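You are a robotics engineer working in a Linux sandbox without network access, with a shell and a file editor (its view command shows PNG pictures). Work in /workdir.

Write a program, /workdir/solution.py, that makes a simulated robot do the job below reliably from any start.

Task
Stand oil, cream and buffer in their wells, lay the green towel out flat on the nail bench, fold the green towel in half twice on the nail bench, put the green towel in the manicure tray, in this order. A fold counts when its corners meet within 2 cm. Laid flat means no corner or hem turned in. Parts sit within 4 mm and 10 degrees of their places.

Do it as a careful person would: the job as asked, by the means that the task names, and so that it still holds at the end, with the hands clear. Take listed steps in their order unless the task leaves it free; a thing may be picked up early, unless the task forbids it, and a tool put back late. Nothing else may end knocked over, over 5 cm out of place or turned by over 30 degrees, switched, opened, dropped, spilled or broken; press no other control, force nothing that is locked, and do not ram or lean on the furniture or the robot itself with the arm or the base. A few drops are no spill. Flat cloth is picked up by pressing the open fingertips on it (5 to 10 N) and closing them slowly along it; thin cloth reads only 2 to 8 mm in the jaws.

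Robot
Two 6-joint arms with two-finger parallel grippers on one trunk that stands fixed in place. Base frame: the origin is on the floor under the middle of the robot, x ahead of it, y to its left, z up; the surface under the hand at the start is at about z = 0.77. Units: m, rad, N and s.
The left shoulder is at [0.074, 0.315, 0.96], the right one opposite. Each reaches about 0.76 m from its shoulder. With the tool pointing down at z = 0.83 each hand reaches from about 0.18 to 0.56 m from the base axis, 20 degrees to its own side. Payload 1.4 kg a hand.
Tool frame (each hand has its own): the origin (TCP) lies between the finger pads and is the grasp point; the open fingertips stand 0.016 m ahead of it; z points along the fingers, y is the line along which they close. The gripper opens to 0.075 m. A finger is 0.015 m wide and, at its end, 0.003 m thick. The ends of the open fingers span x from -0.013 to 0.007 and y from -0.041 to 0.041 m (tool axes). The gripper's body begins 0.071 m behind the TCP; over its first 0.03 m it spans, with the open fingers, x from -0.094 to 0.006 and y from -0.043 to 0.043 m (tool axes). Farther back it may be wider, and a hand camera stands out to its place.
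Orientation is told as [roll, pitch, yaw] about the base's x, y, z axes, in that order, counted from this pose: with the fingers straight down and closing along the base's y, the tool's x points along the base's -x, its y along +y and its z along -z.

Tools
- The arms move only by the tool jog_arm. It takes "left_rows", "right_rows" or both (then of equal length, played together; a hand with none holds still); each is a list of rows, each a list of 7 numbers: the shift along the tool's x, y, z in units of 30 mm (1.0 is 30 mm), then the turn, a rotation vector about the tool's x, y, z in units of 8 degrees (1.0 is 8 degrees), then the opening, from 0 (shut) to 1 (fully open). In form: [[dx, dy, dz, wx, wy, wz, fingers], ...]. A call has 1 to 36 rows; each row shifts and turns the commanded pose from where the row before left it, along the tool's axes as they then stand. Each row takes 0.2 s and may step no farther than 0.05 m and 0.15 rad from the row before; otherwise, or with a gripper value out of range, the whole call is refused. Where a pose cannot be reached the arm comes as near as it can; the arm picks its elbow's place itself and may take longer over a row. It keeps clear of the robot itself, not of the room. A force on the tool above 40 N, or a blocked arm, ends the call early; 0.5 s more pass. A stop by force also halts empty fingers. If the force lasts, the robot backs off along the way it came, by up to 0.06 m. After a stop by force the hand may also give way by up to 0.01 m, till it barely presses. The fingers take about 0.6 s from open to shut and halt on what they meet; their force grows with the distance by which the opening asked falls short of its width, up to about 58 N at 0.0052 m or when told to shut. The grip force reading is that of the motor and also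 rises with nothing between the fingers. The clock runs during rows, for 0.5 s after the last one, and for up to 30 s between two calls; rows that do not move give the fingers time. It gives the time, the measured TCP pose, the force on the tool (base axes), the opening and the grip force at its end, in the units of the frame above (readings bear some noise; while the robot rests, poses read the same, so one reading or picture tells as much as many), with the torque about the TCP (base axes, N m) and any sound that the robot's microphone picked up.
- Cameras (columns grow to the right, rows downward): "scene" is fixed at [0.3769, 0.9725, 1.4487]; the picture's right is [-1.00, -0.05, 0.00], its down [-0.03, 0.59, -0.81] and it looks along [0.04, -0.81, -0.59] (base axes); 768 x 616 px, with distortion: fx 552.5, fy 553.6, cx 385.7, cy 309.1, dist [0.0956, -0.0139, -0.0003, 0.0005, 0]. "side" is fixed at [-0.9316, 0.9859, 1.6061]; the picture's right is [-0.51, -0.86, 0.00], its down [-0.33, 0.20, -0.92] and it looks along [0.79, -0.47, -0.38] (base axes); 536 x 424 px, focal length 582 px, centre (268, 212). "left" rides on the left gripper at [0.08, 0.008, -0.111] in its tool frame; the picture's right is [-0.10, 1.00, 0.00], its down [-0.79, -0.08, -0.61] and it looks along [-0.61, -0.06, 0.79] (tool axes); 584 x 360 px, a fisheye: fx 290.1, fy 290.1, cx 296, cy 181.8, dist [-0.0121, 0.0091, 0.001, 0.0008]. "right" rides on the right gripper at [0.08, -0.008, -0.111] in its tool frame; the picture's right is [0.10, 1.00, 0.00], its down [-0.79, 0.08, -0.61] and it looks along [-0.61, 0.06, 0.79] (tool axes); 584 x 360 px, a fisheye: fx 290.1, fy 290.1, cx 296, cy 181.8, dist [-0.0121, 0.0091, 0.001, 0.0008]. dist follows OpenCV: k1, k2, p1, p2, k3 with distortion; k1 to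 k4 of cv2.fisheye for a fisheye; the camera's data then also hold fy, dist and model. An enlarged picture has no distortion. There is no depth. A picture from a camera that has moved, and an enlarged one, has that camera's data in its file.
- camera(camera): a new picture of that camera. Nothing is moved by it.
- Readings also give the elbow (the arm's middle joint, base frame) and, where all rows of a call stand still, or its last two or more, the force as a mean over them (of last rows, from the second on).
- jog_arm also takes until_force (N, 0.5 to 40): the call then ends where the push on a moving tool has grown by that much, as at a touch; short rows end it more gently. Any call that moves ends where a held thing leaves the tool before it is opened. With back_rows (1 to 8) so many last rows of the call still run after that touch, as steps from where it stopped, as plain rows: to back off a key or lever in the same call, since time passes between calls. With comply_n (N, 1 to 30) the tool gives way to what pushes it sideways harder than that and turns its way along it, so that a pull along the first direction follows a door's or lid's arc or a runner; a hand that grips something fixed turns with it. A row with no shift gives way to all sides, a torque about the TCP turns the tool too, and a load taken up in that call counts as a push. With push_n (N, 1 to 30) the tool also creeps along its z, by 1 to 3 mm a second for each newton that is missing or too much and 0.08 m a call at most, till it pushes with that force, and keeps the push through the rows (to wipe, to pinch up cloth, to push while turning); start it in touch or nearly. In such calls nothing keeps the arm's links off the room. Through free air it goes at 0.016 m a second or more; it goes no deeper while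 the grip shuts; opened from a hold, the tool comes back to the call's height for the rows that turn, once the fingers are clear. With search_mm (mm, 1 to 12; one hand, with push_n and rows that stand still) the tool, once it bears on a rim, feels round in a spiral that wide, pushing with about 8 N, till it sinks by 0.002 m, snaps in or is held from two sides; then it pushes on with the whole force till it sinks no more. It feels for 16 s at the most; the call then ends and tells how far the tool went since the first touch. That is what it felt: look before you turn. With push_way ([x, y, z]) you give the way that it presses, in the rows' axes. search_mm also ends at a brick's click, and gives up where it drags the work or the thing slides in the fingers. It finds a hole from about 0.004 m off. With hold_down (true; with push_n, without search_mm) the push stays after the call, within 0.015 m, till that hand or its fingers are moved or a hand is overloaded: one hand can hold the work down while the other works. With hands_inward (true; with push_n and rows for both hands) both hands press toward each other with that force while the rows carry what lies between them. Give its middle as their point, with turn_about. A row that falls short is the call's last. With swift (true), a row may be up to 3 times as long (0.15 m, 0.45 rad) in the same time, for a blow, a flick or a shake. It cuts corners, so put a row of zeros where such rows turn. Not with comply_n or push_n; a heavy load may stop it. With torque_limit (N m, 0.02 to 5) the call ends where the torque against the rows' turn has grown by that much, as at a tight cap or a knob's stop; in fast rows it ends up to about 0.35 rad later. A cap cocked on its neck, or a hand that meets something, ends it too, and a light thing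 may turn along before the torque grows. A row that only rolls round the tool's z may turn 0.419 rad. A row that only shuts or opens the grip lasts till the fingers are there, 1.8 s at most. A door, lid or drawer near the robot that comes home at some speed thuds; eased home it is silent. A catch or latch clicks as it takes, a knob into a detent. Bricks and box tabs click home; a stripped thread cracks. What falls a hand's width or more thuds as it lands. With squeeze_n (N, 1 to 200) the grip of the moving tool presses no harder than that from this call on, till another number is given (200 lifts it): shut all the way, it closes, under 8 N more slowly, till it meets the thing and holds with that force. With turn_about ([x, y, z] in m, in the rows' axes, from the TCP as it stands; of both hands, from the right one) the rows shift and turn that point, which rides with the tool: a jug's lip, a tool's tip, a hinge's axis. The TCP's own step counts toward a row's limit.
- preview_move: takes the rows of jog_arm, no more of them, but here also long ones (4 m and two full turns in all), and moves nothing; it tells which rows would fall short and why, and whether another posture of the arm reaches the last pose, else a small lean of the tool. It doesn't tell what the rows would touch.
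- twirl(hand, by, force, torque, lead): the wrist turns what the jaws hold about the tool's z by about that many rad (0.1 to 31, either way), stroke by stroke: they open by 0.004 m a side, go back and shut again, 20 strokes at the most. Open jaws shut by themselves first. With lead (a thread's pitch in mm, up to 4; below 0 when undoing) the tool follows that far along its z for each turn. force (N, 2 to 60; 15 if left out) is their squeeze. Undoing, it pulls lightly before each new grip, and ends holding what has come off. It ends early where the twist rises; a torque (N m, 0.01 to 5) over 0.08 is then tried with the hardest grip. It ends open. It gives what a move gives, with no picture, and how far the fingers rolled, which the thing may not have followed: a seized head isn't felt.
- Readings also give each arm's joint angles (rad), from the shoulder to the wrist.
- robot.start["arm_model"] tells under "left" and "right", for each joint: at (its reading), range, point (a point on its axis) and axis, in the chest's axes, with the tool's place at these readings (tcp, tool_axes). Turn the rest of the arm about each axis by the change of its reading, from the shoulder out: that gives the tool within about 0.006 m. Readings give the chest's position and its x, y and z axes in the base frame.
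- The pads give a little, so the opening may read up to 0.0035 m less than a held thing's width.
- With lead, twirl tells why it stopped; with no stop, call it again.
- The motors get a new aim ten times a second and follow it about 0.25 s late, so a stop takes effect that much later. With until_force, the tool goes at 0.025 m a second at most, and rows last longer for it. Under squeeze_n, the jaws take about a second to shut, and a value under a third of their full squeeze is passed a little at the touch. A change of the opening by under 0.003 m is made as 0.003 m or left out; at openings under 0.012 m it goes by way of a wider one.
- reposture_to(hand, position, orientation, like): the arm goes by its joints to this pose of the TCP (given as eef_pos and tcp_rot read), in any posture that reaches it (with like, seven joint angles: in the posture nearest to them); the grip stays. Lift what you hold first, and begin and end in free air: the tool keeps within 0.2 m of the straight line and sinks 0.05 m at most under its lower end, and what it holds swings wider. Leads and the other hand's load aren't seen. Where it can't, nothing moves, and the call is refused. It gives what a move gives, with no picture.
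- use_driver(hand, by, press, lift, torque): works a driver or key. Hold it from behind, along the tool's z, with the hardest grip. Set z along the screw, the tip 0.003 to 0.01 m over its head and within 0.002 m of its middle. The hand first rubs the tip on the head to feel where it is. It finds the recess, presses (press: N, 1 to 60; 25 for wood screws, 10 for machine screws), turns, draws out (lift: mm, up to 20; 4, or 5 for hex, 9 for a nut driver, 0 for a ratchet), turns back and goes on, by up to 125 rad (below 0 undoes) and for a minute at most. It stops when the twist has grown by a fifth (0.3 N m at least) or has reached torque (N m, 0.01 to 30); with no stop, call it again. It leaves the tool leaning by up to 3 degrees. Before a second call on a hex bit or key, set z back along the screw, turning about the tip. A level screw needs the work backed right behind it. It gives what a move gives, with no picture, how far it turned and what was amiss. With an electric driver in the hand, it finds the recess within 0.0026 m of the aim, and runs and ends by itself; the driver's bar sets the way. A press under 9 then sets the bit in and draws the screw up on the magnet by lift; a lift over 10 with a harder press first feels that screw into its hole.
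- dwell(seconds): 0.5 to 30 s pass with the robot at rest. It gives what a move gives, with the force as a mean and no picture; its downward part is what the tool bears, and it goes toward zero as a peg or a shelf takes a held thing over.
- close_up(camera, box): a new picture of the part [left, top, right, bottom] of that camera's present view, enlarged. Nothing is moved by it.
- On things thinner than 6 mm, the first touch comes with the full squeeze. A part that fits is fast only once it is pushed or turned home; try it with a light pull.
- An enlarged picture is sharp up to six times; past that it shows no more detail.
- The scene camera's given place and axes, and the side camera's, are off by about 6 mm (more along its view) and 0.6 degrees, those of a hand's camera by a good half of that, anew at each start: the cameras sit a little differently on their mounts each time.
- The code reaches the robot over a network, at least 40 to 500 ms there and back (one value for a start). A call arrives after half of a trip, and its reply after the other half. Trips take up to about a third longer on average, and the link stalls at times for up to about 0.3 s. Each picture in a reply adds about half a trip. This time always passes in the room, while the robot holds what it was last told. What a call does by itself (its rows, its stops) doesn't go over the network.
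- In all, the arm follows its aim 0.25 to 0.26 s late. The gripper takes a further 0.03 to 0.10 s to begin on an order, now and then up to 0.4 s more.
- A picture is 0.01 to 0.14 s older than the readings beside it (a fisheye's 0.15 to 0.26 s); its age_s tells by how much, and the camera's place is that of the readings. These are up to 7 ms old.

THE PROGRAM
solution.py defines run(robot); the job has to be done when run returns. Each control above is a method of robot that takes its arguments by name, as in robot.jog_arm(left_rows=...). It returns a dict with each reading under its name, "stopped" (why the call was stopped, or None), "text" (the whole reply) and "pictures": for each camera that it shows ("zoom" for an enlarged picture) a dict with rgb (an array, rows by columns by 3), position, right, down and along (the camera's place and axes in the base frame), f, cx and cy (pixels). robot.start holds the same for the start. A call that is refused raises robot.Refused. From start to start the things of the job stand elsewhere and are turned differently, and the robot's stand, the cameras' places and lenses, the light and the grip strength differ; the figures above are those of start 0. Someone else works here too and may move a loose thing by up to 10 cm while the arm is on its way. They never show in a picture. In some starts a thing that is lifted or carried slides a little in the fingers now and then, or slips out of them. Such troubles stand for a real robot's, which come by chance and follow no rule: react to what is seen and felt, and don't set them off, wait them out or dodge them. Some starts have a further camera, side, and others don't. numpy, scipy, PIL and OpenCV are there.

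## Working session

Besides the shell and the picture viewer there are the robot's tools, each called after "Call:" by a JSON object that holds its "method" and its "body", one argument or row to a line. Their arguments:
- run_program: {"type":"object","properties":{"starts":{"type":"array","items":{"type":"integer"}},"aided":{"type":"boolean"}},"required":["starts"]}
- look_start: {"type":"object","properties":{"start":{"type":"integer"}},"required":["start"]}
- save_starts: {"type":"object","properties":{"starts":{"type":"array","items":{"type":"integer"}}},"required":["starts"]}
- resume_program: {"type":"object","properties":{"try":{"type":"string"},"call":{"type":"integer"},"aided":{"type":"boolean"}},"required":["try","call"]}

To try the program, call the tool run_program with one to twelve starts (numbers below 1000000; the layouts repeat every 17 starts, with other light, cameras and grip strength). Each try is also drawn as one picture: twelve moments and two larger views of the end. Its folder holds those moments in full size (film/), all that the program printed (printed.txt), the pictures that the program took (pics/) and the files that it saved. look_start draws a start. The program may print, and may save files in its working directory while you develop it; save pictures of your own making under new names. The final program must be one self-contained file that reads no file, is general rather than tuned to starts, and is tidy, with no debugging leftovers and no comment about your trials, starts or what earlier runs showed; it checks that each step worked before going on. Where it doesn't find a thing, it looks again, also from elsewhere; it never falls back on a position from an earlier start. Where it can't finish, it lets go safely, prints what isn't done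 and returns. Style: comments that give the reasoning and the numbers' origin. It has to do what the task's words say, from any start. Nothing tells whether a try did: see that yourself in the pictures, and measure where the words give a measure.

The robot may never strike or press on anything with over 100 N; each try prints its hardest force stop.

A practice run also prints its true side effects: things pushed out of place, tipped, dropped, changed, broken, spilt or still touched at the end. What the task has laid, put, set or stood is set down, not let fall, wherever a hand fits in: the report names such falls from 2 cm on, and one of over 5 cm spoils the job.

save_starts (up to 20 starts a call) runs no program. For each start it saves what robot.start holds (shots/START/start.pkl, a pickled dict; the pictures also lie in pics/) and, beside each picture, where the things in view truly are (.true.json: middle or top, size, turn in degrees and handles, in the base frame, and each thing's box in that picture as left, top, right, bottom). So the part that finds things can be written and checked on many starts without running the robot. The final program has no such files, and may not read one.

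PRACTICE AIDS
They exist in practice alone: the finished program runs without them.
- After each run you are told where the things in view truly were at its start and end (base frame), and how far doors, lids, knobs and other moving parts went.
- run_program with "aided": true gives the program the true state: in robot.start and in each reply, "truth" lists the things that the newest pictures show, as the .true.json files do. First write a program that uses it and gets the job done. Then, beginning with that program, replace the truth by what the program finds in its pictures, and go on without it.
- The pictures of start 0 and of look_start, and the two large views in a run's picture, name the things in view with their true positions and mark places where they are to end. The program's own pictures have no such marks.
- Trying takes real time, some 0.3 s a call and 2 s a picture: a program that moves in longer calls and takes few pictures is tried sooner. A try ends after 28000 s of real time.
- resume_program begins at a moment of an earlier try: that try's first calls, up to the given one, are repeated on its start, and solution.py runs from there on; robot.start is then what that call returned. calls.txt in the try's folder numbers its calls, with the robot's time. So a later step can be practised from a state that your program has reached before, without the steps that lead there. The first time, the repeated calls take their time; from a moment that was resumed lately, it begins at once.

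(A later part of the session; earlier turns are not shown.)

```bash
cd /workdir; cat src/j_spread.py; cat src/h_cloth.py
```

```text
class Spreader:
    """Lays the towel out flat, with its long sides along the bench.

    Whatever the towel hangs from, its lowest point is a true corner, and when it is then drawn down onto the bench
    that corner trails. So each lay hands over a corner to pinch for the next, till both ends of a long hem are held.
    """

    def __init__(self, hands):
        self.hands, self.rig, self.bench = hands, hands.rig, hands.bench
        self.drags = 0

    def inspect(self):
        """The towel as both hands see it; if they do not, the scene camera shows them where to look."""
        hands = self.hands
        cloth = hands.survey({arm: self.bench.place(0.09, 0.17 * arm.side) for arm in self.rig.arms}, yaw=0.0, twice=True)
        if cloth.area < 0.1 * LONG * SHORT:
            cloth = hands.overview()
            if cloth.area < 0.05 * LONG * SHORT:
                raise Lost("the towel is not in sight")
            cloth = hands.survey({self.rig.right: cloth.plan.xy[cloth.mask].mean(0)}, twice=True)
        return cloth

    def take_corner(self, cloth):
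        """Take the towel with the right hand: by a corner that lies free, or else by a tip of its outline."""
        hands, arm, middle = self.hands, self.rig.right, cloth.plan.xy[cloth.mask].mean(0)
        self.drags += 1
        tips = [(cloth.extreme(way(angle)), way(angle)) for angle in np.radians(np.arange(0, 360, 30))]
        corners = [corner[:2] for corner in cloth.free_corners()]
        # What sticks out farthest is likeliest to be a true corner. Now and then the order changes, to get out of a rut.
        for group in (corners, tips):
            group.sort(key=lambda tip: dist(tip[0], middle), reverse=self.drags % 4 != 0)
        for corner, pointing in corners + tips:
            if hands.can_pinch(arm, cloth, corner, -pointing):
                self.rig.park(self.rig.left)
                return hands.pinch(arm, cloth, corner, pointing, -pointing)
        raise Lost("the towel lies out of the right hand's reach")

    def drag(self):
        """Hang the towel from the right hand and draw it down to the right. Returns the way to its trailing end."""
        arm, place = self.rig.right, self.bench.place
        # It hangs as far to the left as the arm gets, and comes down in front of the extractor. On a distant bench
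        # it stays nearer the edge, so that the other hand can reach its end.
        u = np.clip(0.46 - self.bench.edge, 0.085, 0.125)
        v = next((v for v in np.arange(0.14, 0, -0.02)
                  if arm.least_lean(place(u, v, 0.49), arm.outward(place(u, v)), most=1.5) is not None), 0.0)
        top, end = place(u, v, 0.49), place(min(u, 0.11), max(v - 0.5, -0.41), 0.02)
        self.hands.carry({arm: [(arm.tip() + [0, 0, 0.12], arm.yaw()), (top, None)]}, 0.25, rest=3)
        log(' hung', round(v, 2), mm(arm.gap), tw())
        # The hand's last turn decides which flap falls on top, so it differs from one drag to the next.
        self.hands.carry({arm: [(top - [0, 0, 0.035], None), (end, (-0.7, 0.0, 0.9)[self.drags % 3])]})
        log(' dragged', tw())
        return unit((top - end)[:2])

    def join(self, arm, cloth, corner, pointing):
        """Take a corner with the free hand, and lay the towel out between the two, away from the robot.

        It is first let down beyond the bench's edge, which then combs its lower end back.
        """
        hands, chord = self.hands, self.rig.other(arm).tip()[:2] - corner
        hands.pinch(arm, cloth, corner, pointing, chord)
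        # The towel has lain that long between the two places, so this span cannot strain it.
        span = np.linalg.norm(chord) - hands.holding[arm]
        hands.stretched(span, [(0.08, 0.12), (0.06, 0.295), (-0.035, 0.295)], 0.2, 3)
        log(' hangs', mm(span), tw())
        hands.stretched(span, [(-0.035, 0.215), (0.1, 0.175), (0.29, 0.025)])
        log(' laid out', tw())

    def open_out(self):
        """With a corner in the right hand, try to get hold of both ends of a long hem, and lay the towel by them.

        If the left hand gets the opposite corner instead, the other two hang down as flaps and trail when laid. Each
        has a long hem to the hand on the far side from it, and can be taken in exchange if it lies on top.
        """
        hands, (left, right) = self.hands, self.rig.arms
        pointing = self.drag()
        grip = right.tip()
        cloth = hands.survey({left: grip[:2] + 0.34 * pointing}, twice=True)
        tail = cloth.extreme(pointing)
        options = [cloth.hem_toward(grip[:2]), (tail, pointing)]
        log(' length', mm(dist(tail, grip[:2])), 'hem', options[0] is not None)
        option = next((option for option in options if option and dist(option[0], grip[:2]) > 0.27
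                       and hands.can_pinch(left, cloth, option[0], -pointing)), None)
        if not option:
            raise Lost("no corner trails within the left hand's reach")
        hands.carry({right: [(grip + at(0.025 * pointing, 0), 0.0)]})   # slack for the pinch
        self.join(left, cloth, *option)
        # The hand with the poorer hold lets go: more than 6 mm in the jaws is more than one corner.
        arm = right if right.gap > max(0.006, left.gap) else left
        hands.release([arm])
        cloth = hands.survey({arm: self.bench.place(0.08, 0.05 * arm.side)}, yaw=0.0, twice=True)
        grip = self.rig.other(arm).tip()[:2]
        option = cloth.hem_toward(grip)
        log(' swap', arm.name, option is not None)
        if option and hands.can_pinch(arm, cloth, option[0], grip - option[0]):
            self.join(arm, cloth, *option)
        hands.release(list(hands.holding))

    def hem_pinch(self, arm, cloth, corner, along):
        """A pinch that closes across the near hem, 3 cm from its end, or farther in if the hand needs the room."""
        hands, yaw = self.hands, heading(-arm.side * along)
        for inset in (0.03, 0.05, 0.07):
            xy = hands.footing(cloth, corner - arm.side * inset * along - 0.02 * left_of(along), hands.OPENING, yaw)
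            if xy is not None:
                R = hands.steady(arm, [at(xy, BENCH_Z + h) for h in (-0.01, 0.03)], yaw)
                if hands.is_clear(xy, R, hands.OPENING):
                    return xy, R
        raise Lost("the %s hand finds no pinch on the hem" % arm.name)

    def near_hem(self, cloth):
        """For each arm its end of the hem next to the robot; or None if no long hem lies there to be taken."""
        ends = {arm: cloth.extreme(np.array([-1.0, arm.side])) for arm in self.rig.arms}
        chord, share = ends[self.rig.left] - ends[self.rig.right], cloth.area / LONG / SHORT
        log('near hem', mm(np.linalg.norm(chord)), 'area %.2f' % share)
        # Of a towel that is mostly open, a hem will do that has a corner turned in.
        if share < 0.58 or np.linalg.norm(chord) < (LONG - 0.09 if share > 0.8 else LONG - 0.05):
            return None
        try:
            for arm, end in ends.items():
                self.hem_pinch(arm, cloth, end, unit(chord))
        except Lost:
            return None
        return ends

    def take_hem(self, cloth, ends):
        """Pinch up the near hem across its length, so that the towel will hang free of ribs. Returns the taut span."""
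        hands, rig = self.hands, self.rig
        along = unit(ends[rig.left] - ends[rig.right])
        places = {arm: self.hem_pinch(arm, cloth, end, along) for arm, end in ends.items()}
        hands.hover(places, hands.OPENING, 0.06)
        insets = 0.0
        for arm in rig.arms:
            near = Cloth([rig.look(arm)])
            end = near.extreme(arm.side * along + left_of(along), ends[arm], 0.06)
            try:
                places[arm] = self.hem_pinch(arm, near, end, along)
            except Lost:
                if dist(end, ends[arm]) > 0.025:
                    raise
            insets += arm.side * np.dot(end - places[arm][0], along)
            log(' hem', arm.name, 'true off', mm(off_corner(end)), 'pinch', mm(places[arm][0] - end), 'moved', mm(end - ends[arm]))
        hands.lift({arm: (xy, R, (0, 0)) for arm, (xy, R) in places.items()})
        # What slack the hem has is drawn out, but by no more than the arms would give if it had none.
        apart = dist(*(xy for xy, _ in places.values()))
        return np.clip(np.clip(LONG + 0.005 - insets, apart, apart + 0.03), 0.26, 0.35)

    def lay_outward(self, span):
        """Let the towel down beyond the bench's edge and draw it away from the robot, which turns it over."""
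        self.hands.curtain(span, [(0.08, 0.12), (0.04, 0.245), (-0.05, 0.245)], 0.18, rest=2)
        log(' hangs', mm(span), [round(np.degrees(a.lean())) for a in self.rig.arms], tw())
        self.hands.curtain(span, [(-0.05, 0.175), (0.09, 0.14), (0.27, 0.022)], 0.15)
        log(' laid out', tw())
        self.hands.release(self.rig.arms, 0.04)

    def lay_inward(self, span):
        """Hang the towel, 0.205 m deep, over the place of its far hem and draw it down toward the robot."""
        hands = self.hands
        hands.curtain(span, [(0.1, 0.14), (0.24, 0.245), (0.345, 0.235)], 0.18, rest=3)
        log(' hangs in', mm(span), [round(np.degrees(a.lean())) for a in self.rig.arms], tw())
        # A shallow descent at the touch drags the lower hem a little, so that it cannot curl under.
        hands.curtain(span, [(0.33, 0.226), (0.255, 0.18), (0.18, 0.115), (0.112, 0.04), (0.085, 0.012)], 0.11)
        log(' down', [mm(a.tip()) for a in self.rig.arms], tw())
        hands.release(self.rig.arms, hands.OPENING, dict.fromkeys(self.rig.arms, (-1, 0, 0)))

    @staticmethod
    def is_flat(cloth):
        """A corner that is turned in is missing from the outline, and a hem that is turned in makes it short."""
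        free = [corner for corner, _, _ in cloth.free_corners()]
        if cloth.area < 0.92 * LONG * SHORT or not free:
            return False
        box = cloth.rectangle()
        corners = np.array([min(free, key=lambda corner: dist(corner, place)) for place in box])
        sides = np.linalg.norm(corners - np.roll(corners, -1, axis=0), axis=1)
        log('flat?', mm(sides), mm(np.linalg.norm(corners - box, axis=1)), 'area %.3f' % (cloth.area / LONG / SHORT))
        # The least that this towel turns in is 2 cm; the cameras measure a side to within 1 cm.
        return (np.linalg.norm(corners - box, axis=1).max() < 0.04 and min(sides[::2]) > LONG - 0.014
                and min(sides[1::2]) > SHORT - 0.025 and np.mean(sides[1::2]) > SHORT - 0.02)

    def run(self):
        """Returns the towel lying flat."""
        hands, lays = self.hands, ""    # the lays by a hem since the last drag: i for inward, o for outward
        for _ in range(24):
            try:
                cloth = self.inspect()
                log('inspect', tw())
                if self.is_flat(cloth):
                    return cloth
                if self.rig.reply['time'] > TMAX: break  #DEV
                ends = self.near_hem(cloth) if len(lays) < 8 else None
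                if not ends:
                    lays = ""
                    self.take_corner(cloth)
                    self.open_out()
                    continue
                free = all(any(dist(end, corner[0]) < 0.012 for corner in cloth.free_corners()) for end in ends.values())
                lays += "-"
                span = self.take_hem(cloth, ends)
                # Only the inward lay leaves the held hem flat, but it keeps whatever is turned in at that hem. So if
                # the jaws read two layers or a corner is missing, that hem is first made the one that hangs free.
                single = max(arm.gap for arm in self.rig.arms) < 0.0063
                inward = single and (free or "i" not in lays[-2:]) and not lays.endswith("ii-")
                lays = lays[:-1] + "oi"[int(inward)]
                log(' lays', lays, 'free', free)
                (self.lay_inward if inward else self.lay_outward)(span)
            except Lost as lost:
                log('LOST', lost)
                hands.put_down()
        raise Trouble("the towel does not come to lie flat")


# -------------------------------------------------------------------------------------- seeing the towel

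LONG, SHORT = 0.40, 0.27    # the towel's sides, measured in pictures of it lying flat
CLOTH_Z = BENCH_Z + 0.003   # the top of one layer


def greenness(view):
    """Above zero on the towel. Its green exceeds its red by 6 to 25 %; on wood, white and grey it does not."""
    r, g, b = np.moveaxis(blurred(view.rgb, 0.8), -1, 0)
    return np.minimum((g - r) / (g + r + 20), (g - b) / (g + b + 20) + 0.02) - 0.02


def left_of(v):
    return np.stack([-np.asarray(v)[..., 1], np.asarray(v)[..., 0]], -1)


def turn_between(a, b):
    """The angle by which the direction b lies to the left of a."""
    return np.arctan2(np.sum(left_of(a) * b, -1), np.sum(np.asarray(a) * b, -1))


class Cloth:
    """The towel's outline from above, as far as some pictures show it."""

    plan = Plan((0.12, -0.72), (0.9, 0.66), 0.0015)
    PITCH = 0.002   # the spacing of the points on the rim

    def __init__(self, views, z=CLOTH_Z):
        # Each spot is taken from the nearest camera that sees it.
        nearest, green = np.full(self.plan.shape, np.inf), np.full(self.plan.shape, np.nan)
        for view in views:
            image = self.plan.draw(view, np.where(view.hidden(), np.float32("nan"), greenness(view)), z, np.nan)
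            away = np.where(np.isnan(image), np.inf, np.linalg.norm(self.plan.xy - view.p[:2], axis=-1))
            green, nearest = np.where(away < nearest, image, green), np.minimum(away, nearest)
        self.views, self.z = views, z
        self.unseen = ndimage.binary_dilation(np.isnan(green), iterations=2)
        green = ndimage.binary_opening(green > 0, iterations=1)
        # A finger may cut the towel in two in the picture, so pieces count as one across narrow hidden strips.
        near = ndimage.distance_transform_edt(~green) < 0.03 / self.plan.step
        labels, count = ndimage.label(green | (near & self.unseen))
        sizes = np.bincount(labels[green], minlength=count + 1)
        self.mask = ndimage.binary_fill_holes(green & (labels == np.argmax(sizes)))
        self.area = self.mask.sum() * self.plan.step ** 2
        self.inside = ndimage.distance_transform_edt(self.mask) * self.plan.step
        bare = ndimage.binary_dilation(~self.mask & ~self.unseen, iterations=2)
        self.outline = self.plan.xy[self.mask & bare & (self.inside < 1.1 * self.plan.step)]

    def extreme(self, direction, near=None, within=1.0):
        """The outline's farthest point in a direction, of those within some distance of a place."""
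        points = self.outline
        if near is not None:
            points = points[np.linalg.norm(points - near, axis=1) < within]
        if len(points) < 20:
            raise Lost("the towel is not where it was expected")
        reach = points @ unit(direction)
        return points[reach > reach.max() - 0.001].mean(0)

    def border(self, xy, direction, band):
        """Where the towel ends on a line from a place on it, from the outline within a band on either side of it."""
        along, aside = ((self.outline - xy) @ np.c_[direction, left_of(direction)]).T
        ends = along[(abs(aside) < band) & (along > 0.012)]
        if len(ends) < 5:
            raise Lost("the towel is not where it was expected")
        return xy + direction * np.median(ends)

    def centre(self, xy, direction, band):
        """The middle between the towel's two borders on a line."""
        return (self.border(xy, direction, band) + self.border(xy, -direction, band)) / 2

    def rectangle(self):
        """The corners of the least rectangle round the towel: near left, near right, far right, far left."""
        if len(self.outline) < 20:
            raise Lost("the towel is not in sight")
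        box = cv2.boxPoints(cv2.minAreaRect((self.outline * 1000).astype(np.float32))) / 1000
        box = box[np.argsort([heading(c - box.mean(0)) for c in box])]
        return np.roll(box, -np.argmax(box @ [-1, 1]), axis=0)

    def box_corner(self, about, outward, ahead):
        """Where the towel ends in two directions at right angles, close to a corner that lies about there."""
        about = self.extreme(outward + ahead, about, 0.04)
        own = (self.outline - about) @ np.c_[outward, ahead]
        return about + np.percentile(own[np.linalg.norm(own, axis=1) < 0.045], 93, axis=0) @ [outward, ahead]

    def rims(self):
        """The stretches of the outline that are in plain sight, as evenly spaced points with the towel on their left."""
        unsure = ndimage.binary_dilation(self.unseen, iterations=1)
        for contour in cv2.findContours(self.mask.astype(np.uint8), cv2.RETR_EXTERNAL, cv2.CHAIN_APPROX_NONE)[0]:
            cells = contour[:, 0, ::-1]
            seen = ~unsure[tuple(cells.T)]
            # A rim that is seen all round is gone round twice, so that no corner falls on its ends.
            order = np.tile(np.arange(len(cells)), 2) if seen.all() else np.roll(np.arange(len(cells)), -np.argmin(seen))
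            labels, count = ndimage.label(seen[order])
            for label in range(1, count + 1):
                points = ndimage.gaussian_filter1d(self.plan.place(cells[order[labels == label]]), 1.0, axis=0)
                marks = np.r_[0, np.cumsum(np.linalg.norm(np.diff(points, axis=0), axis=1))]
                steps = np.arange(0, marks[-1], self.PITCH)
                yield np.c_[np.interp(steps, marks, points[:, 0]), np.interp(steps, marks, points[:, 1])]

    @staticmethod
    def bends(rim, reach):
        """How far a rim turns left at each point, between its stretches from 6 mm to so many points either side."""
        k = np.arange(reach, len(rim) - reach)
        turns = np.zeros(len(rim))
        turns[k] = turn_between(rim[k - 3] - rim[k - reach], rim[k + reach] - rim[k + 3])
        return turns

    def free_corners(self):
        """The corners that lie free, with straight hems at about a right angle: place, way it points, and both rims."""
        found = []
        for rim in self.rims():
            sharp, wide = self.bends(rim, 7), self.bends(rim, 22)
            for k in np.flatnonzero((sharp == ndimage.maximum_filter1d(sharp, 21)) & (abs(wide - np.pi / 2) < 0.4)):
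                legs = rim[k::-1], rim[k:]
                bulge = max(abs((leg[3:23] - leg[3]) @ left_of(unit(leg[22] - leg[3]))).max() for leg in legs)
                if sharp[k] > 0.8 and bulge < 0.004:
                    found.append((rim[k], -unit(sum(unit(leg[22] - leg[3]) for leg in legs)), legs))
        return found

    def line_strength(self, start, direction):
        """How plainly a hem's shadow runs on across the towel from a place, within 15 degrees of a direction."""
        best = 0.0
        for view in self.views:
            shade = np.where(view.hidden(), np.float32("nan"), np.log(blurred(view.rgb, 0.7).sum(-1) + 30))
            for turn in np.radians(np.arange(-15, 16, 3)):
                along = way(heading(direction) + turn)
                xy = start + np.arange(0.012, 0.055, 0.002)[:, None, None] * along \
                    + np.arange(-0.008, 0.0081, 0.001)[:, None] * left_of(along)
                strip = sample(shade, view.project(np.dstack([xy, np.full(xy.shape[:2], self.z + 0.004)])), np.nan)
                strip = strip[np.isfinite(strip).all(1) & (self.plan.value(self.mask, xy) > 0.5).all(1)]
                if len(strip) > 6:
                    best = max(best, abs(np.median(strip[:, 3:] - strip[:, :-3], axis=0)).max())
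        return best

    def uncovered(self, leg, sign, length):
        """Whether the hem that a rim starts along lies on top for so far; sign is 1 if the towel is on its left.

        Where two flaps cross, the outline has a notch, and the upper one's hem is seen to run on.
        """
        leg = leg[:int(length / self.PITCH)]
        turns = sign * self.bends(leg, 10)
        events = np.flatnonzero((abs(turns) > 0.45) & (abs(turns) == ndimage.maximum_filter1d(abs(turns), 15)))
        if not len(events):
            return True
        k = events[0]
        if turns[k] > 0:
            return k * self.PITCH > 0.6 * length
        own, other = (self.line_strength(leg[k], leg[k + 2 * s] - leg[k + 10 * s]) for s in (-1, 1))
        log('  notch', mm(leg[k]), 'own %.3f other %.3f' % (own, other))
        return own > other

    def hem_toward(self, grip):
        """A free corner whose long hem runs to a hand that holds its other end, with the way it points; or None."""
        options = []
        for corner, pointing, legs in self.free_corners():
            length = dist(corner, grip)
            for leg, sign in zip(legs, (-1, 1)):
                # A short hem is 0.27 m at the most, and the diagonal lies 0.6 rad or more off both hems.
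                turn = abs(turn_between(leg[22] - leg[3], grip - corner))
                if 0.28 < length < LONG and turn < 0.4 and self.uncovered(leg, sign, length - 0.1):
                    log('  hem?', mm(corner), mm(length), 'turn %.2f' % turn)
                    options.append((turn, corner, pointing))
        return min(options, key=lambda option: option[0])[1:] if options else None
```

```bash
cd /workdir; cat src/b_arm.py src/c_rig.py; cat src/x_dev.py
```

```text
# ---------------------------------------------------------------------------------------------- arms

class Chain:
    """Closed-form kinematics of one arm, with its sizes taken from the robot's own arm model.

    The joints are a turret, three parallel pitch joints, a side tilt and a roll whose axis meets the tilt's.
    Angles count from: arm plane ahead, upper arm upright, each link in line with the one before it.
    """

    USED = [0, 1, 3, 4, 5, 6]   # the model lists a seventh joint that does not move

    def __init__(self, model, chest):
        point = np.array(model["point"])[self.USED] + chest
        axis = unit(np.array(model["axis"])[self.USED])
        tcp, R = np.array(model["tcp"]) + chest, np.array(model["tool_axes"]).T
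        wrist = point[5] + axis[5] * np.dot(point[4] - point[5], axis[5])
        self.base = at(point[0], point[1][2])
        self.ahead = dist(point[1][:2], point[0][:2])
        self.links = [dist(point[1], point[2]), dist(point[2], point[3]), dist(point[3], wrist)]
        self.tcp = R.T @ (tcp - wrist)
        q = self.solve(tcp, R)
        self.sign = np.sign(np.sum(self.jacobian(q)[3:].T * axis, axis=1))
        self.zero = q - self.sign * np.array(model["at"])[self.USED]
        self.low, self.high = np.sort(self.sign[:, None] * np.array(model["range"])[self.USED]
                                      + self.zero[:, None], axis=1).T

    def angles(self, readings):
        return self.sign * np.array(readings)[self.USED] + self.zero

    def frames(self, q):
        """The joints' points from the turret to the wrist, and the axes of the last link and of the tool."""
        turret = rot_z(q[0])
        points = [self.base, self.base + turret[:, 0] * self.ahead]
        for length, pitch in zip(self.links, np.cumsum(q[1:4])):
            link = turret @ rot_y(pitch)
            points.append(points[-1] + link[:, 2] * length)
        return points, link, link @ rot_x(q[4]) @ rot_z(q[5])

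    def pose(self, q):
        points, _, R = self.frames(q)
        return points[-1] + R @ self.tcp, R

    def jacobian(self, q):
        points, link, R = self.frames(q)
        axes = np.array([UP, link[:, 1], link[:, 1], link[:, 1], link[:, 0], R[:, 2]])
        levers = points[-1] + R @ self.tcp - np.array(points + points[-1:])
        return np.vstack([np.cross(axes, levers).T, axes.T])

    def solve(self, p, R):
        """Elbow-up angles for a pose; beyond the reach the elbow's angle comes out negative."""
        wrist = p - R @ self.tcp - self.base
        turret = heading(wrist)
        M = rot_z(-turret) @ R
        pitch = np.arctan2(M[0, 2], M[2, 2]) % (2 * np.pi)
        N = rot_y(-pitch) @ M
        a, b, c = self.links
        x = np.hypot(wrist[0], wrist[1]) - self.ahead - c * np.sin(pitch)
        z = wrist[2] - c * np.cos(pitch)
        cos_elbow = (x * x + z * z - a * a - b * b) / (2 * a * b)
        elbow = np.arccos(max(cos_elbow, -1.0)) if cos_elbow <= 1 else 1 - cos_elbow
        shoulder = np.arctan2(x, z) - np.arctan2(b * np.sin(elbow), a + b * np.cos(elbow))
        return np.array([turret, shoulder, elbow, wrap(pitch - shoulder - elbow),
                         np.arctan2(-N[1, 2], N[2, 2]), np.arctan2(-N[0, 1], N[0, 0])])


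def hand_blocks(gap):
    """Corners (tool axes) of convex blocks round each finger, the body, the wrist and the camera.

    Sizes are the task's, with the fingers' taper and the camera's box taken from pictures.
    """
    finger = np.array([[0.007, 0, 0.016], [-0.013, 0, 0.016], [0.007, 0.004, 0.016], [-0.013, 0.004, 0.016],
                       [0, 0, -0.071], [-0.085, 0, -0.071], [-0.005, 0.03, -0.06], [-0.08, 0.03, -0.06]])
    boxes = [((0.006, -0.094), (-0.046, 0.046), (-0.071, -0.101)), ((-0.008, -0.08), (-0.036, 0.036), (-0.101, -0.2)),
             ((0.07, 0.092), (-0.018, 0.018), (-0.101, -0.123)), ((0.0, 0.07), (-0.012, 0.012), (-0.11, -0.125))]
    return ([(finger + [0, gap / 2, 0]) * [1, side, 1] for side in (-1, 1)]
            + [np.array(list(itertools.product(*box))) for box in boxes])


def hand_points(p, R, gap):
    """Points, a centimetre apart at the most, on all edges and diagonals of the hand's blocks."""
    first, second = np.triu_indices(8, 1)
    t = np.linspace(0, 1, 11)[:, None, None]
    return p + np.vstack([(t * b[first] + (1 - t) * b[second]).reshape(-1, 3) for b in hand_blocks(gap)]) @ R.T


class Solid:
    """An upright obstacle: a rectangle of these half sides, rounded out by a radius, up to a top."""

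    def __init__(self, xy, top, half=(0.0, 0.0), yaw=0.0, radius=0.0):
        self.xy, self.top, self.half, self.R, self.radius = np.array(xy[:2]), top, half, rot_z(yaw)[:2, :2], radius

    def distance(self, points):
        beside = np.maximum(abs((points[:, :2] - self.xy) @ self.R) - self.half, 0)
        return np.maximum(np.hypot(*beside.T) - self.radius, points[:, 2] - self.top).min()


def clearance(points, solids):
    return min((solid.distance(points) for solid in solids), default=1.0)


HAND = np.vstack(hand_blocks(0.075))
# The wrist's motor, from the wrist's point and in the last link's axes, as measured in pictures of the arm.
MOTOR = np.array(list(itertools.product((-0.105, 0.035), (-0.036, 0.036), (-0.04, 0.04))))


class Arm:
    """One arm: what it reads, where it truly is, and what it was last told.

    The readings differ from the truth by an offset in each joint and a shift of the whole arm, both found by
    calibrate(). Friction makes each joint rest a little behind its command, on the side it came from.
    """

    PLAY = np.array([5, 17, 18, 14, 12, 11]) * 1e-3     # rad: measured lag of each joint behind its command
    SAG = np.array([0, 2, -5, 2, 0, 0]) * 1e-3          # rad: the part of that lag that gravity gives
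    MARGIN = np.array([0.1, 0.1, 0.1, 0.05, 0.1, 0.06])  # rad kept from the joints' ends, room for the lead
    STRAIGHT = 0.25                                     # rad: a straighter elbow is too near the singularity

    def __init__(self, name, start):
        self.name = name
        self.side = 1 if name == "left" else -1
        self.chain = Chain(start["arm_model"][name], np.array(start["chest position"]))
        self.offset, self.shift = np.zeros(6), np.zeros(3)
        self.mount_turn, self.mount_shift = np.zeros(3), np.zeros(3)
        self.fence = np.array([9.0, 9.0])   # the near right corner (x, y) of the ground that the mirror takes
        self.sides = np.zeros(6)            # the side of its play on which each joint's command lies
        self.read(start)
        self.command = self.q.copy()
        self.grip = min(self.gap / 0.075, 1.0)

    def read(self, reply):
        self.reading = (np.array(reply[self.name + "_eef_pos"]),
                        Rotation.from_euler("xyz", reply[self.name + "_tcp_rot"]).as_matrix() @ DOWN)
        self.q = self.chain.angles(reply[self.name + "_joint angles"])
        p, R = self.chain.pose(self.q)
        # The pose is read with more digits than the angles, so it refines them.
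        miss = np.r_[self.reading[0] - p, 0.2 * vec_of(self.reading[1] @ R.T)]
        J = self.chain.jacobian(self.q) * np.array([1, 1, 1, 0.2, 0.2, 0.2])[:, None]
        self.q = self.q + np.linalg.solve(J.T @ J + 0.002 * np.eye(6), J.T @ miss)
        self.gap = reply[self.name + "_opening"]
        self.force = np.array(reply[self.name + "_contact_force"])

    def pose(self, q=None):
        """The true pose of the TCP."""
        p, R = self.chain.pose((self.q if q is None else q) + self.offset)
        return p + self.shift, R

    def solve(self, p, R):
        """The readings at which the TCP truly has this pose."""
        return self.chain.solve(np.asarray(p) - self.shift, R) - self.offset

    def trespass(self, q):
        """How far the hand or the wrist reaches over the fence, whose side slants so that paths can round it."""
        points, link, R = self.chain.frames(q + self.offset)
        body = points[-1] + self.shift + np.vstack([(self.chain.tcp + HAND) @ R.T, MOTOR @ link.T])
        return np.max(body[:, 0] - self.fence[0] - 2 * np.maximum(self.fence[1] - body[:, 1], 0))

    def room(self, p, R):
        """How far (rad) the pose keeps from the joints' limits and the fence; negative if it is not to be had."""
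        q = self.solve(p, R)
        joints = min(np.min(q - self.chain.low - self.MARGIN), np.min(self.chain.high - self.MARGIN - q),
                     q[2] - self.STRAIGHT)
        return joints if joints < 0 else min(joints, -5 * self.trespass(q))

    def outward(self, p):
        """The heading from the turret to a point: the yaw at which the arm reaches farthest."""
        return heading(np.asarray(p)[:2] - self.chain.base[:2])

    def least_lean(self, p, yaw, least=0.0, most=1.6):
        """The smallest lean at which the tool reaches p with this yaw, or None."""
        for lean in np.arange(least, most + 1e-6, 0.025):
            if self.room(p, aim(yaw, lean)) > 0.02:
                return lean
        return None

    def tool_at(self, tip, yaw, least=0.0):
        """Axes that bring the fingertips to a place, as upright as may be; the yaw gives way if it must."""
        out = self.outward(tip)
        for share in (1, 0.8, 0.6, 0.4, 0.2, 0):
            for lean in np.arange(least, 1.6, 0.025):
                R = aim(out + share * wrap(yaw - out), lean)
                # Leant far over, the camera hangs lower than the fingertips.
                if self.room(tip - R @ TIP, R) > 0.02 and tip[2] + (R @ [0.092, 0, -0.117])[2] > BENCH_Z + 0.012:
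                    return R
        raise Lost("a place is out of the %s arm's reach" % self.name)

    def view_of(self, xy, yaw):
        """A pose from which the hand's camera sees a place on the bench from 0.3 m above it."""
        for lean, ahead in itertools.product(np.arange(0, 1.0, 0.05), (0.36, 0.2)):
            R = aim(yaw, lean)
            # Up to 0.55 rad ahead of the fingers' own line, nothing of the hand is in the camera's way.
            p = at(xy[:2] - way(yaw) * 0.3 * np.tan(lean + ahead), BENCH_Z + 0.3) - R @ [0.08, 0, -0.111]
            if self.room(p, R) > 0.02:
                return p, R
        raise Lost("the %s hand cannot look there" % self.name)

    def yaw(self):
        return heading(self.pose()[1][:, 1]) - np.pi / 2

    def lean(self):
        return np.arccos(np.clip(-self.pose()[1][2, 2], -1, 1))

    def tip(self):
        p, R = self.pose()
        return p + R @ TIP

    def lead(self, path):
        """Commands for a path of angles: each joint is told to run ahead by its play, the way it moves."""
        ahead = np.clip(self.command - self.q - self.SAG, -1.4 * self.PLAY, 1.4 * self.PLAY)
        before, commands = self.q, []
        for q in path:
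            step = q - before
            goal = np.sign(step) * np.maximum(0.85 * self.PLAY, np.sign(step) * ahead)
            ahead = ahead + np.clip(goal - ahead, -8 * abs(step), 8 * abs(step))
            commands.append(self.limited(q + ahead + self.SAG))
            before = q
        return commands

    def limited(self, q):
        return np.clip(q, np.maximum(self.chain.low + 0.015, [-9, -9, 0.12, -9, -9, -9]), self.chain.high - 0.015)

    def row(self, q0, q1, grip):
        (p0, R0), (p1, R1) = self.chain.pose(q0), self.chain.pose(q1)
        return [*(R0.T @ (p1 - p0) / 0.03).tolist(), *(np.degrees(vec_of(R0.T @ R1)) / 8).tolist(), float(grip)]


class Rig:
    """Both arms and the cameras, in true base coordinates."""

    ROW_TIME = 0.2

    def __init__(self, robot):
        self.robot = robot
        self.left, self.right = self.arms = [Arm(name, robot.start) for name in HANDS]
        self.scene_turn, self.scene_shift = np.zeros(3), np.zeros(3)
        self.scene_frame = View(robot.start["pictures"]["scene"])
        self.reply = robot.start

    def other(self, arm):
        return self.right if arm is self.left else self.left

    def take(self, reply):
        self.reply = reply
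        for arm in self.arms:
            arm.read(reply)

    def play(self, commands, grips=None, **options):
        """Send joint commands, one per row. Returns None, or why the call ended early."""
        count = max(len(c) for c in commands.values())
        plan = {arm: [arm.command] + list(c) + [c[-1]] * (count - len(c)) for arm, c in commands.items()}
        rows = {arm: [] for arm in plan}
        ends = []
        for k in range(count):
            # A row may be 0.05 m and 0.15 rad long; both hands' rows are split alike to stay in step.
            whole = [arm.row(qs[k], qs[k + 1], 0) for arm, qs in plan.items()]
            parts = int(max(max(np.linalg.norm(r[:3]) * 0.03 / 0.047, np.linalg.norm(r[3:6]) * 8 / 8.2)
                            for r in whole)) + 1
            for part in range(parts):
                ends.append({arm: qs[k] + (qs[k + 1] - qs[k]) * (part + 1) / parts for arm, qs in plan.items()})
                for arm, qs in plan.items():
                    grip = grips[arm][k] if grips and arm in grips else arm.grip
                    rows[arm].append(arm.row(qs[k] + (qs[k + 1] - qs[k]) * part / parts, ends[-1][arm], grip))
        for first in range(0, len(ends), 36):
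            last = min(first + 36, len(ends))
            self.take(self.robot.jog_arm(**{arm.name + "_rows": r[first:last] for arm, r in rows.items()}, **options))
            short = [value for key, value in self.reply.items() if "out of reach" in key]
            for arm in plan:
                arm.command, arm.grip = ends[last - 1][arm], rows[arm][last - 1][6]
            if self.reply["stopped"] or short:
                # The robot has put the command back to about where the tool is.
                for arm in plan:
                    arm.command = arm.q + arm.SAG
                log("stopped:", self.reply["stopped"] or short)
                return self.reply["stopped"] or short[0]
        return None

    def follow(self, paths, rest=1, free=True, **options):
        """Run paths of joint angles, one set per row, with the lead that cancels friction."""
        commands = {arm: arm.lead(list(path) + [path[-1]] * rest) for arm, path in paths.items()}
        before = {arm: arm.q for arm in paths}
        stopped = self.play(commands, **options)
        if free and not stopped:
            for arm, path in paths.items():
                # A joint that ended in a clear move rests one play behind its command. That tells where the
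                # command really is, which stops and pushes change without saying by how much.
                step = path[-1] - ([before[arm]] + list(path))[max(len(path) - 3, 0)]
                likely = arm.q + arm.SAG + np.sign(step) * arm.PLAY
                arm.command = arm.command + 0.6 * (abs(step) > 0.02) * (likely - arm.command)
                arm.sides = np.clip((arm.command - arm.q - arm.SAG) / arm.PLAY, -1, 1)
        return stopped

    def move(self, goals, speed=0.2, joints=False, **options):
        """Move to a pose (position, axes), or through a list of poses, for each arm in goals, in step."""
        goals = {arm: [arm.pose()] + (goal if isinstance(goal, list) else [goal]) for arm, goal in goals.items()}
        legs = max(len(g) for g in goals.values()) - 1
        goals = {arm: g + [g[-1]] * (legs + 1 - len(g)) for arm, g in goals.items()}
        lengths = [max(max(dist(g[k][0], g[k + 1][0]), 0.3 * np.linalg.norm(vec_of(g[k][1].T @ g[k + 1][1])))
                       for g in goals.values()) + 1e-6 for k in range(legs)]
        marks = np.r_[0, np.cumsum(lengths)]
        count = int(np.ceil(marks[-1] / (speed * self.ROW_TIME)))
        paths = {arm: [] for arm in goals}
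        for s in np.interp(np.linspace(0, marks[-1], count + 1)[1:], marks, np.arange(legs + 1)):
            k = min(int(s), legs - 1)
            for arm, g in goals.items():
                (p0, R0), (p1, R1), t = g[k], g[k + 1], s - k
                if joints:
                    q = (1 - t) * arm.solve(p0, R0) + t * arm.solve(p1, R1)
                else:
                    q = arm.solve((1 - t) * np.asarray(p0) + t * np.asarray(p1), R0 @ rot_vec(t * vec_of(R0.T @ R1)))
                over = arm.trespass(q)
                if over > 0:
                    p, R = arm.pose(q)
                    q = arm.solve(p - [over, 0, 0], R)
                paths[arm].append(q)
        for arm, path in paths.items():
            beyond = max(np.abs(arm.limited(q) - q).max() for q in path)
            if beyond > 0.06:
                raise Lost("a pose is out of the %s arm's reach" % arm.name)
            paths[arm] = [arm.limited(q) for q in path]
        return self.follow(paths, **options)

    def settle(self, goals, within=0.002, tries=4):
        """Repeat small corrections until each tool is within this distance of its goal; a degree counts as 1 mm."""
        for _ in range(tries):
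            off = {arm: (p, R) for arm, (p, R) in goals.items()
                   if max(dist(arm.pose()[0], p), 0.057 * np.linalg.norm(vec_of(arm.pose()[1].T @ R))) > within}
            if not off or self.move(off, speed=0.1):
                return

    def inch(self, arm, steps):
        """Urge some joints on by a few mrad and let the others rest. Joints stick and slip, so this has to be repeated."""
        sides = np.sign(steps)
        self.play({arm: [arm.command + 0.6 * arm.PLAY * (sides - arm.sides) + steps] * 2})
        arm.sides = sides

    def fingers(self, openings, rows=1, **options):
        """Set the fingers (1 is fully open) over so many rows, without moving."""
        return self.play({arm: [arm.command] * rows for arm in openings},
                         {arm: np.linspace(arm.grip, to, rows + 1)[1:] for arm, to in openings.items()}, **options)

    def park(self, *arms):
        """Swing the arms out to the sides, behind the bench's front edge, where they hide nothing."""
        goals = {}
        for arm in arms or self.arms:
            goal = np.array([0.2, 0.53 * arm.side, 1.02]), aim(0.9 * arm.side, 0.25)
            if dist(arm.pose()[0], goal[0]) > 0.03:
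                goals[arm] = goal
        if goals:
            self.travel(goals)

    def travel(self, goals, height=0.94, **options):
        """Go to far poses by way of a height that clears everything on the bench in front of the mirror."""
        paths = {}
        for arm, (p1, R1) in goals.items():
            p0, R0 = arm.pose()
            paths[arm] = [self.raised(arm, p0, R0, height), self.raised(arm, p1, R1, height), (p1, R1)]
        return self.move(paths, joints=True, speed=0.22, **options)

    @staticmethod
    def raised(arm, p, R, height):
        """The pose lifted to a height; leant outward and drawn in as far as the arm needs to get there."""
        if p[2] >= height:
            return p, R
        out = at(unit((p - arm.chain.base)[:2]), 0)
        for more in np.linspace(0, 1, 21):
            for back in np.linspace(0, 0.1 * more, 3):
                pose = at(p, height) - back * out, rot_vec(more * np.cross(out, UP)) @ R
                if arm.room(*pose) > 0:
                    return pose
        return p, R

    def look(self, arm=None, at_points=None):
        """A picture from an arm's camera or the scene camera, enlarged to these points if some are given."""
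        name = arm.name if arm else "scene"
        if at_points is None:
            picture = self.robot.camera(camera=name)["pictures"][name]
        else:
            frame = self.placed(self.scene_frame.copy(), None) if arm is None else self.hand_frame(arm)
            uv, size = frame.project(at_points), np.array(frame.rgb.shape[1::-1])
            low, high = np.clip(uv.min(0), 0, size - 60), np.clip(uv.max(0), 60, size)
            box = [int(low[0]), int(low[1]), int(high[0]), int(high[1])]
            picture = self.robot.close_up(camera=name, box=box)["pictures"]["zoom"]
        return self.placed(View(picture), arm)

    def hand_frame(self, arm):
        """The view that the arm's camera has now, without taking a picture."""
        start = self.robot.start
        view = View(start["pictures"][arm.name])
        p, R = Arm(arm.name, start).reading
        view.p, view.R = arm.reading[0] + arm.reading[1] @ R.T @ (view.p - p), arm.reading[1] @ R.T @ view.R
        return self.placed(view, arm)

    def placed(self, view, arm):
        """Put a picture's camera where the calibration says it truly is."""
        view.arm = arm
        if arm is None:
            view.given = view.p, view.R
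        else:
            p, R = arm.reading
            view.q, view.given = arm.q, (R.T @ (view.p - p), R.T @ view.R)
        view.p, view.R = self.camera_pose(view)
        view.hands = [(a.pose(), a.gap) for a in self.arms]
        return view

    def camera_pose(self, view):
        p, R = view.given
        if view.arm is None:
            return p + self.scene_shift, rot_vec(self.scene_turn) @ R
        tcp, axes = view.arm.pose(view.q)
        return tcp + axes @ (p + view.arm.mount_shift), axes @ rot_vec(view.arm.mount_turn) @ R


# ---- development only
import pickle, time, os
np.set_printoptions(precision=4,suppress=True,linewidth=200)
RIG=[None]; LOG=[]; T0=time.time(); D=np.radians
def log(*a):
    r=RIG[0]
    with open('log.txt','a') as f: print('%6.1f %4d #%d'%(r.reply.get('time',0) if r else 0,time.time()-T0,r.robot.n if r else 0),*a,file=f)
def mm(v): return np.round(np.asarray(v)*1000,1)
def true(name,rig=None):
    for t in (rig or RIG[0]).robot.truth:
        if t['name']==name and 'top' not in t: return t
def keep(name,obj): pickle.dump(obj,open(name+'.pkl','wb'))
def cal_state(rig): return [(a.offset,a.shift,a.mount_turn,a.mount_shift) for a in rig.arms],rig.scene_turn,rig.scene_shift
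def set_cal(rig,st):
    for a,s in zip(rig.arms,st[0]): a.offset,a.shift,a.mount_turn,a.mount_shift=s
    rig.scene_turn,rig.scene_shift=st[1:]
class Rec:
    """counts calls, keeps the truth and the readings"""
    def __init__(s,robot,start=None,n=0):
        s.r=robot; s.start=start or robot.start; s.n=n; s.Refused=robot.Refused; s.truth=robot.start.get('truth',[]); s.rows=[]
    def __getattr__(s,name):
        f=getattr(s.r,name)
        def call(**k):
            r=f(**k); s.n+=1
            if r.get('truth'):
                new={(t['name'],'top' in t) for t in r['truth']}
                s.truth=list(r['truth'])+[t for t in s.truth if (t['name'],'top' in t) not in new]
            return r
        return call
def sid(robot):
    p=np.array(robot.start['pictures']['scene']['position']); return '%s'%('_'.join('%.4f'%v for v in p))
def checkpoint(rig,tag,**extra):
    st={k:v for k,v in rig.robot.start.items()}
    keep('ck_'+tag,dict(start=st,n=rig.robot.n,cal=cal_state(rig),cmd=[(a.command,a.grip) for a in rig.arms],**extra)); log('checkpoint',tag)
def resumed(robot,path):
    d=pickle.load(open(path,'rb')); rig=RIG[0]=Rig(Rec(robot,d['start'],d['n'])); set_cal(rig,d['cal'])
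    now=robot.start if 'left_eef_pos' in robot.start else rig.robot.dwell(seconds=0.5)
    rig.take(now)
    for a,c in zip(rig.arms,d['cmd']):
        a.command,a.grip=c if c[0] is not None else (a.q+a.SAG,c[1])
    return rig,d
def variant(name):
    k=0
    while True:
        try: os.close(os.open('/workdir/cache/var_%s_%d'%(name,k),os.O_CREAT|os.O_EXCL)); return k
        except FileExistsError: k+=1
def dev_setup(rig):
    """calibrate, or take it from the cache of this very start (development only)"""
    key='/workdir/cache/c_%s.pkl'%sid(rig.robot)
    if os.path.exists(key):
        st,tp,ty,bd,fence=pickle.load(open(key,'rb')); set_cal(rig,st); log('cached'); tray=Tray(tp[:2],ty)
        bench=Bench.__new__(Bench); bench.__dict__.update(bd); bench.extractor=Solid.__new__(Solid); bench.extractor.__dict__.update(bd['extractor'])
        for a in rig.arms: a.fence=np.array([tray.p[0]+Tray.MIRROR,fence[1]])
        bench.tray_side=tray.box(0)[:,1].min()
    else:
        tray,views=calibrate(rig); bench=Bench(views,tray)
        for a in rig.arms: a.fence[1]=bench.mirror_end
        data=pickle.dumps((cal_state(rig),tray.p,tray.yaw,dict(bench.__dict__,extractor=bench.extractor.__dict__),rig.left.fence)); open(key,'wb').write(data)
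    dev_gauge(rig,tray,bench,False)
    return tray,bench
def dev_gauge(rig,tray,bench,save=True):
    if save: open('/workdir/cache/c_%s.pkl'%sid(rig.robot),'wb').write(pickle.dumps((cal_state(rig),tray.p,tray.yaw,dict(bench.__dict__,extractor=bench.extractor.__dict__),rig.left.fence)))
    T=true('manicure tray'); top=[t for t in rig.robot.truth if t['name']=='nail bench']
    if T and top:
        turn=wrap(tray.yaw-D(T['yaw'])); GAUGE[:]=[rot_z(turn),tray.p-rot_z(turn)@at(T['centre'][:2],tray.p[2])]
        top=gauge(top[0]['top'])
        log('bench edge',mm(bench.edge-top[0]+0.215),'middle',mm(bench.middle-top[1]),'mirror',mm(bench.mirror_end-top[1]-0.26),'gauge %.1f'%np.degrees(turn))
GAUGE=[np.eye(3),np.zeros(3)]
def gauge(p): return np.asarray(p)@GAUGE[0].T+GAUGE[1]
def off_corner(xy): return np.linalg.norm(corners()[:,:2]-xy,axis=1).min() if true('green towel') else -1
_look=Rig.look
def look(self,arm=None,at_points=None):
    import sys
    return keepview(_look(self,arm,at_points),TAG.pop() if TAG else sys._getframe(1).f_code.co_name.strip('<>'))
Rig.look=look; TAG=[]
def corners(rig=None): return gauge(true('green towel',rig)['own_corners'])
def tw():
    t=true('green towel')
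    return (str(np.round(corners()*1000-[0,0,770]).astype(int).tolist())+' open %.2f top %.3f'%(t['lies_open'],t['top_z'])+str({k:v for k,v in t.items() if k not in('name','centre','corners','top_z','own_corners','lies_open','box')} or '')) if t else ''
def keepview(v,tag):
    rig=RIG[0]; LOG.append(0)
    pickle.dump(dict(tag=tag,cam=v.arm.name if v.arm else 'scene',pic=v.picture,p=v.p,R=v.R,towel=true('green towel'),poses=[a.pose() for a in rig.arms],gaps=[a.gap for a in rig.arms],gauge=list(GAUGE)),open('s%03d_%s.pkl'%(len(LOG),tag),'wb')); return v
def snap(rig,tag,arm=None,pts=None):
    if SNAP: TAG.append(tag); rig.look(arm,pts)
    return ''
SNAP=False
def resume_any(robot,n,call=0):
    st=pickle.load(open('/workdir/shots/%d/start.pkl'%n,'rb')); rig=RIG[0]=Rig(Rec(robot,st,call)); rig.tray,rig.bench=dev_setup(rig)
    rig.take(rig.robot.dwell(seconds=0.5))
    for a in rig.arms: a.command=a.q+a.SAG; a.grip=0.0 if a.gap<0.016 else min(a.gap/0.075,1)
    return rig

NAMES={'oil':'cuticle oil','cream':'hand cream','buffer':'nail buffer'}
def true_foot(item):
    t=true(NAMES[item.name]); return gauge(t['centre'])-[0,0,item.height/2] if t else None
def off_item(item):
    t=true(NAMES[item.name])
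    if not t or item.foot is None: return None
    return list(mm(item.foot-true_foot(item)))+([round(np.degrees(wrap(item.yaw-heading(GAUGE[0][:,0])-D(t['yaw']),np.pi/2)),1)] if item.square else [])
def snap_item(rig,item,held):
    if not true(NAMES[item.name]): return ''
    snap(rig,'held',rig.left); p,R=rig.left.pose(); t=true(NAMES[item.name])
    return 'true-model %s %s'%(mm(true_foot(item)-p-R@held[0]),{k:v for k,v in t.items() if k not in('name','centre','size','box')})
SWEEP=1; TMAX=900

def guarded(f):
    def run(robot):
        try: f(robot)
        except Trouble as t:
            import traceback; log('TROUBLE',t,[f.name for f in traceback.extract_tb(t.__traceback__)][2:]); print('trouble',t)
        except Exception as e:
            import traceback; open('log.txt','a').write(traceback.format_exc()); print('CRASH',repr(e)[:150])
        log('end')
    return run

def keep_sight(item,views,foot,axes,tray):
    LOG.append(0); t=true(NAMES[item.name])
    keep('g%03d_%s'%(len(LOG),item.name),dict(name=item.name,views=[dict(pic=v.picture,p=v.p,R=v.R,hands=v.hands) for v in views],foot=foot,axes=axes,tray=(tray.p,tray.yaw),true=true_foot(item),t=t)); return ''

def pairs():
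    if not true('green towel'): return ''
    C=corners(); return 'pairs '+' '.join('%d%d:%s'%(a,b,np.round(1000*(C[a]-C[b])).astype(int).tolist()) for a,b in itertools.combinations(range(4),2) if dist(C[a],C[b])<0.1)
```

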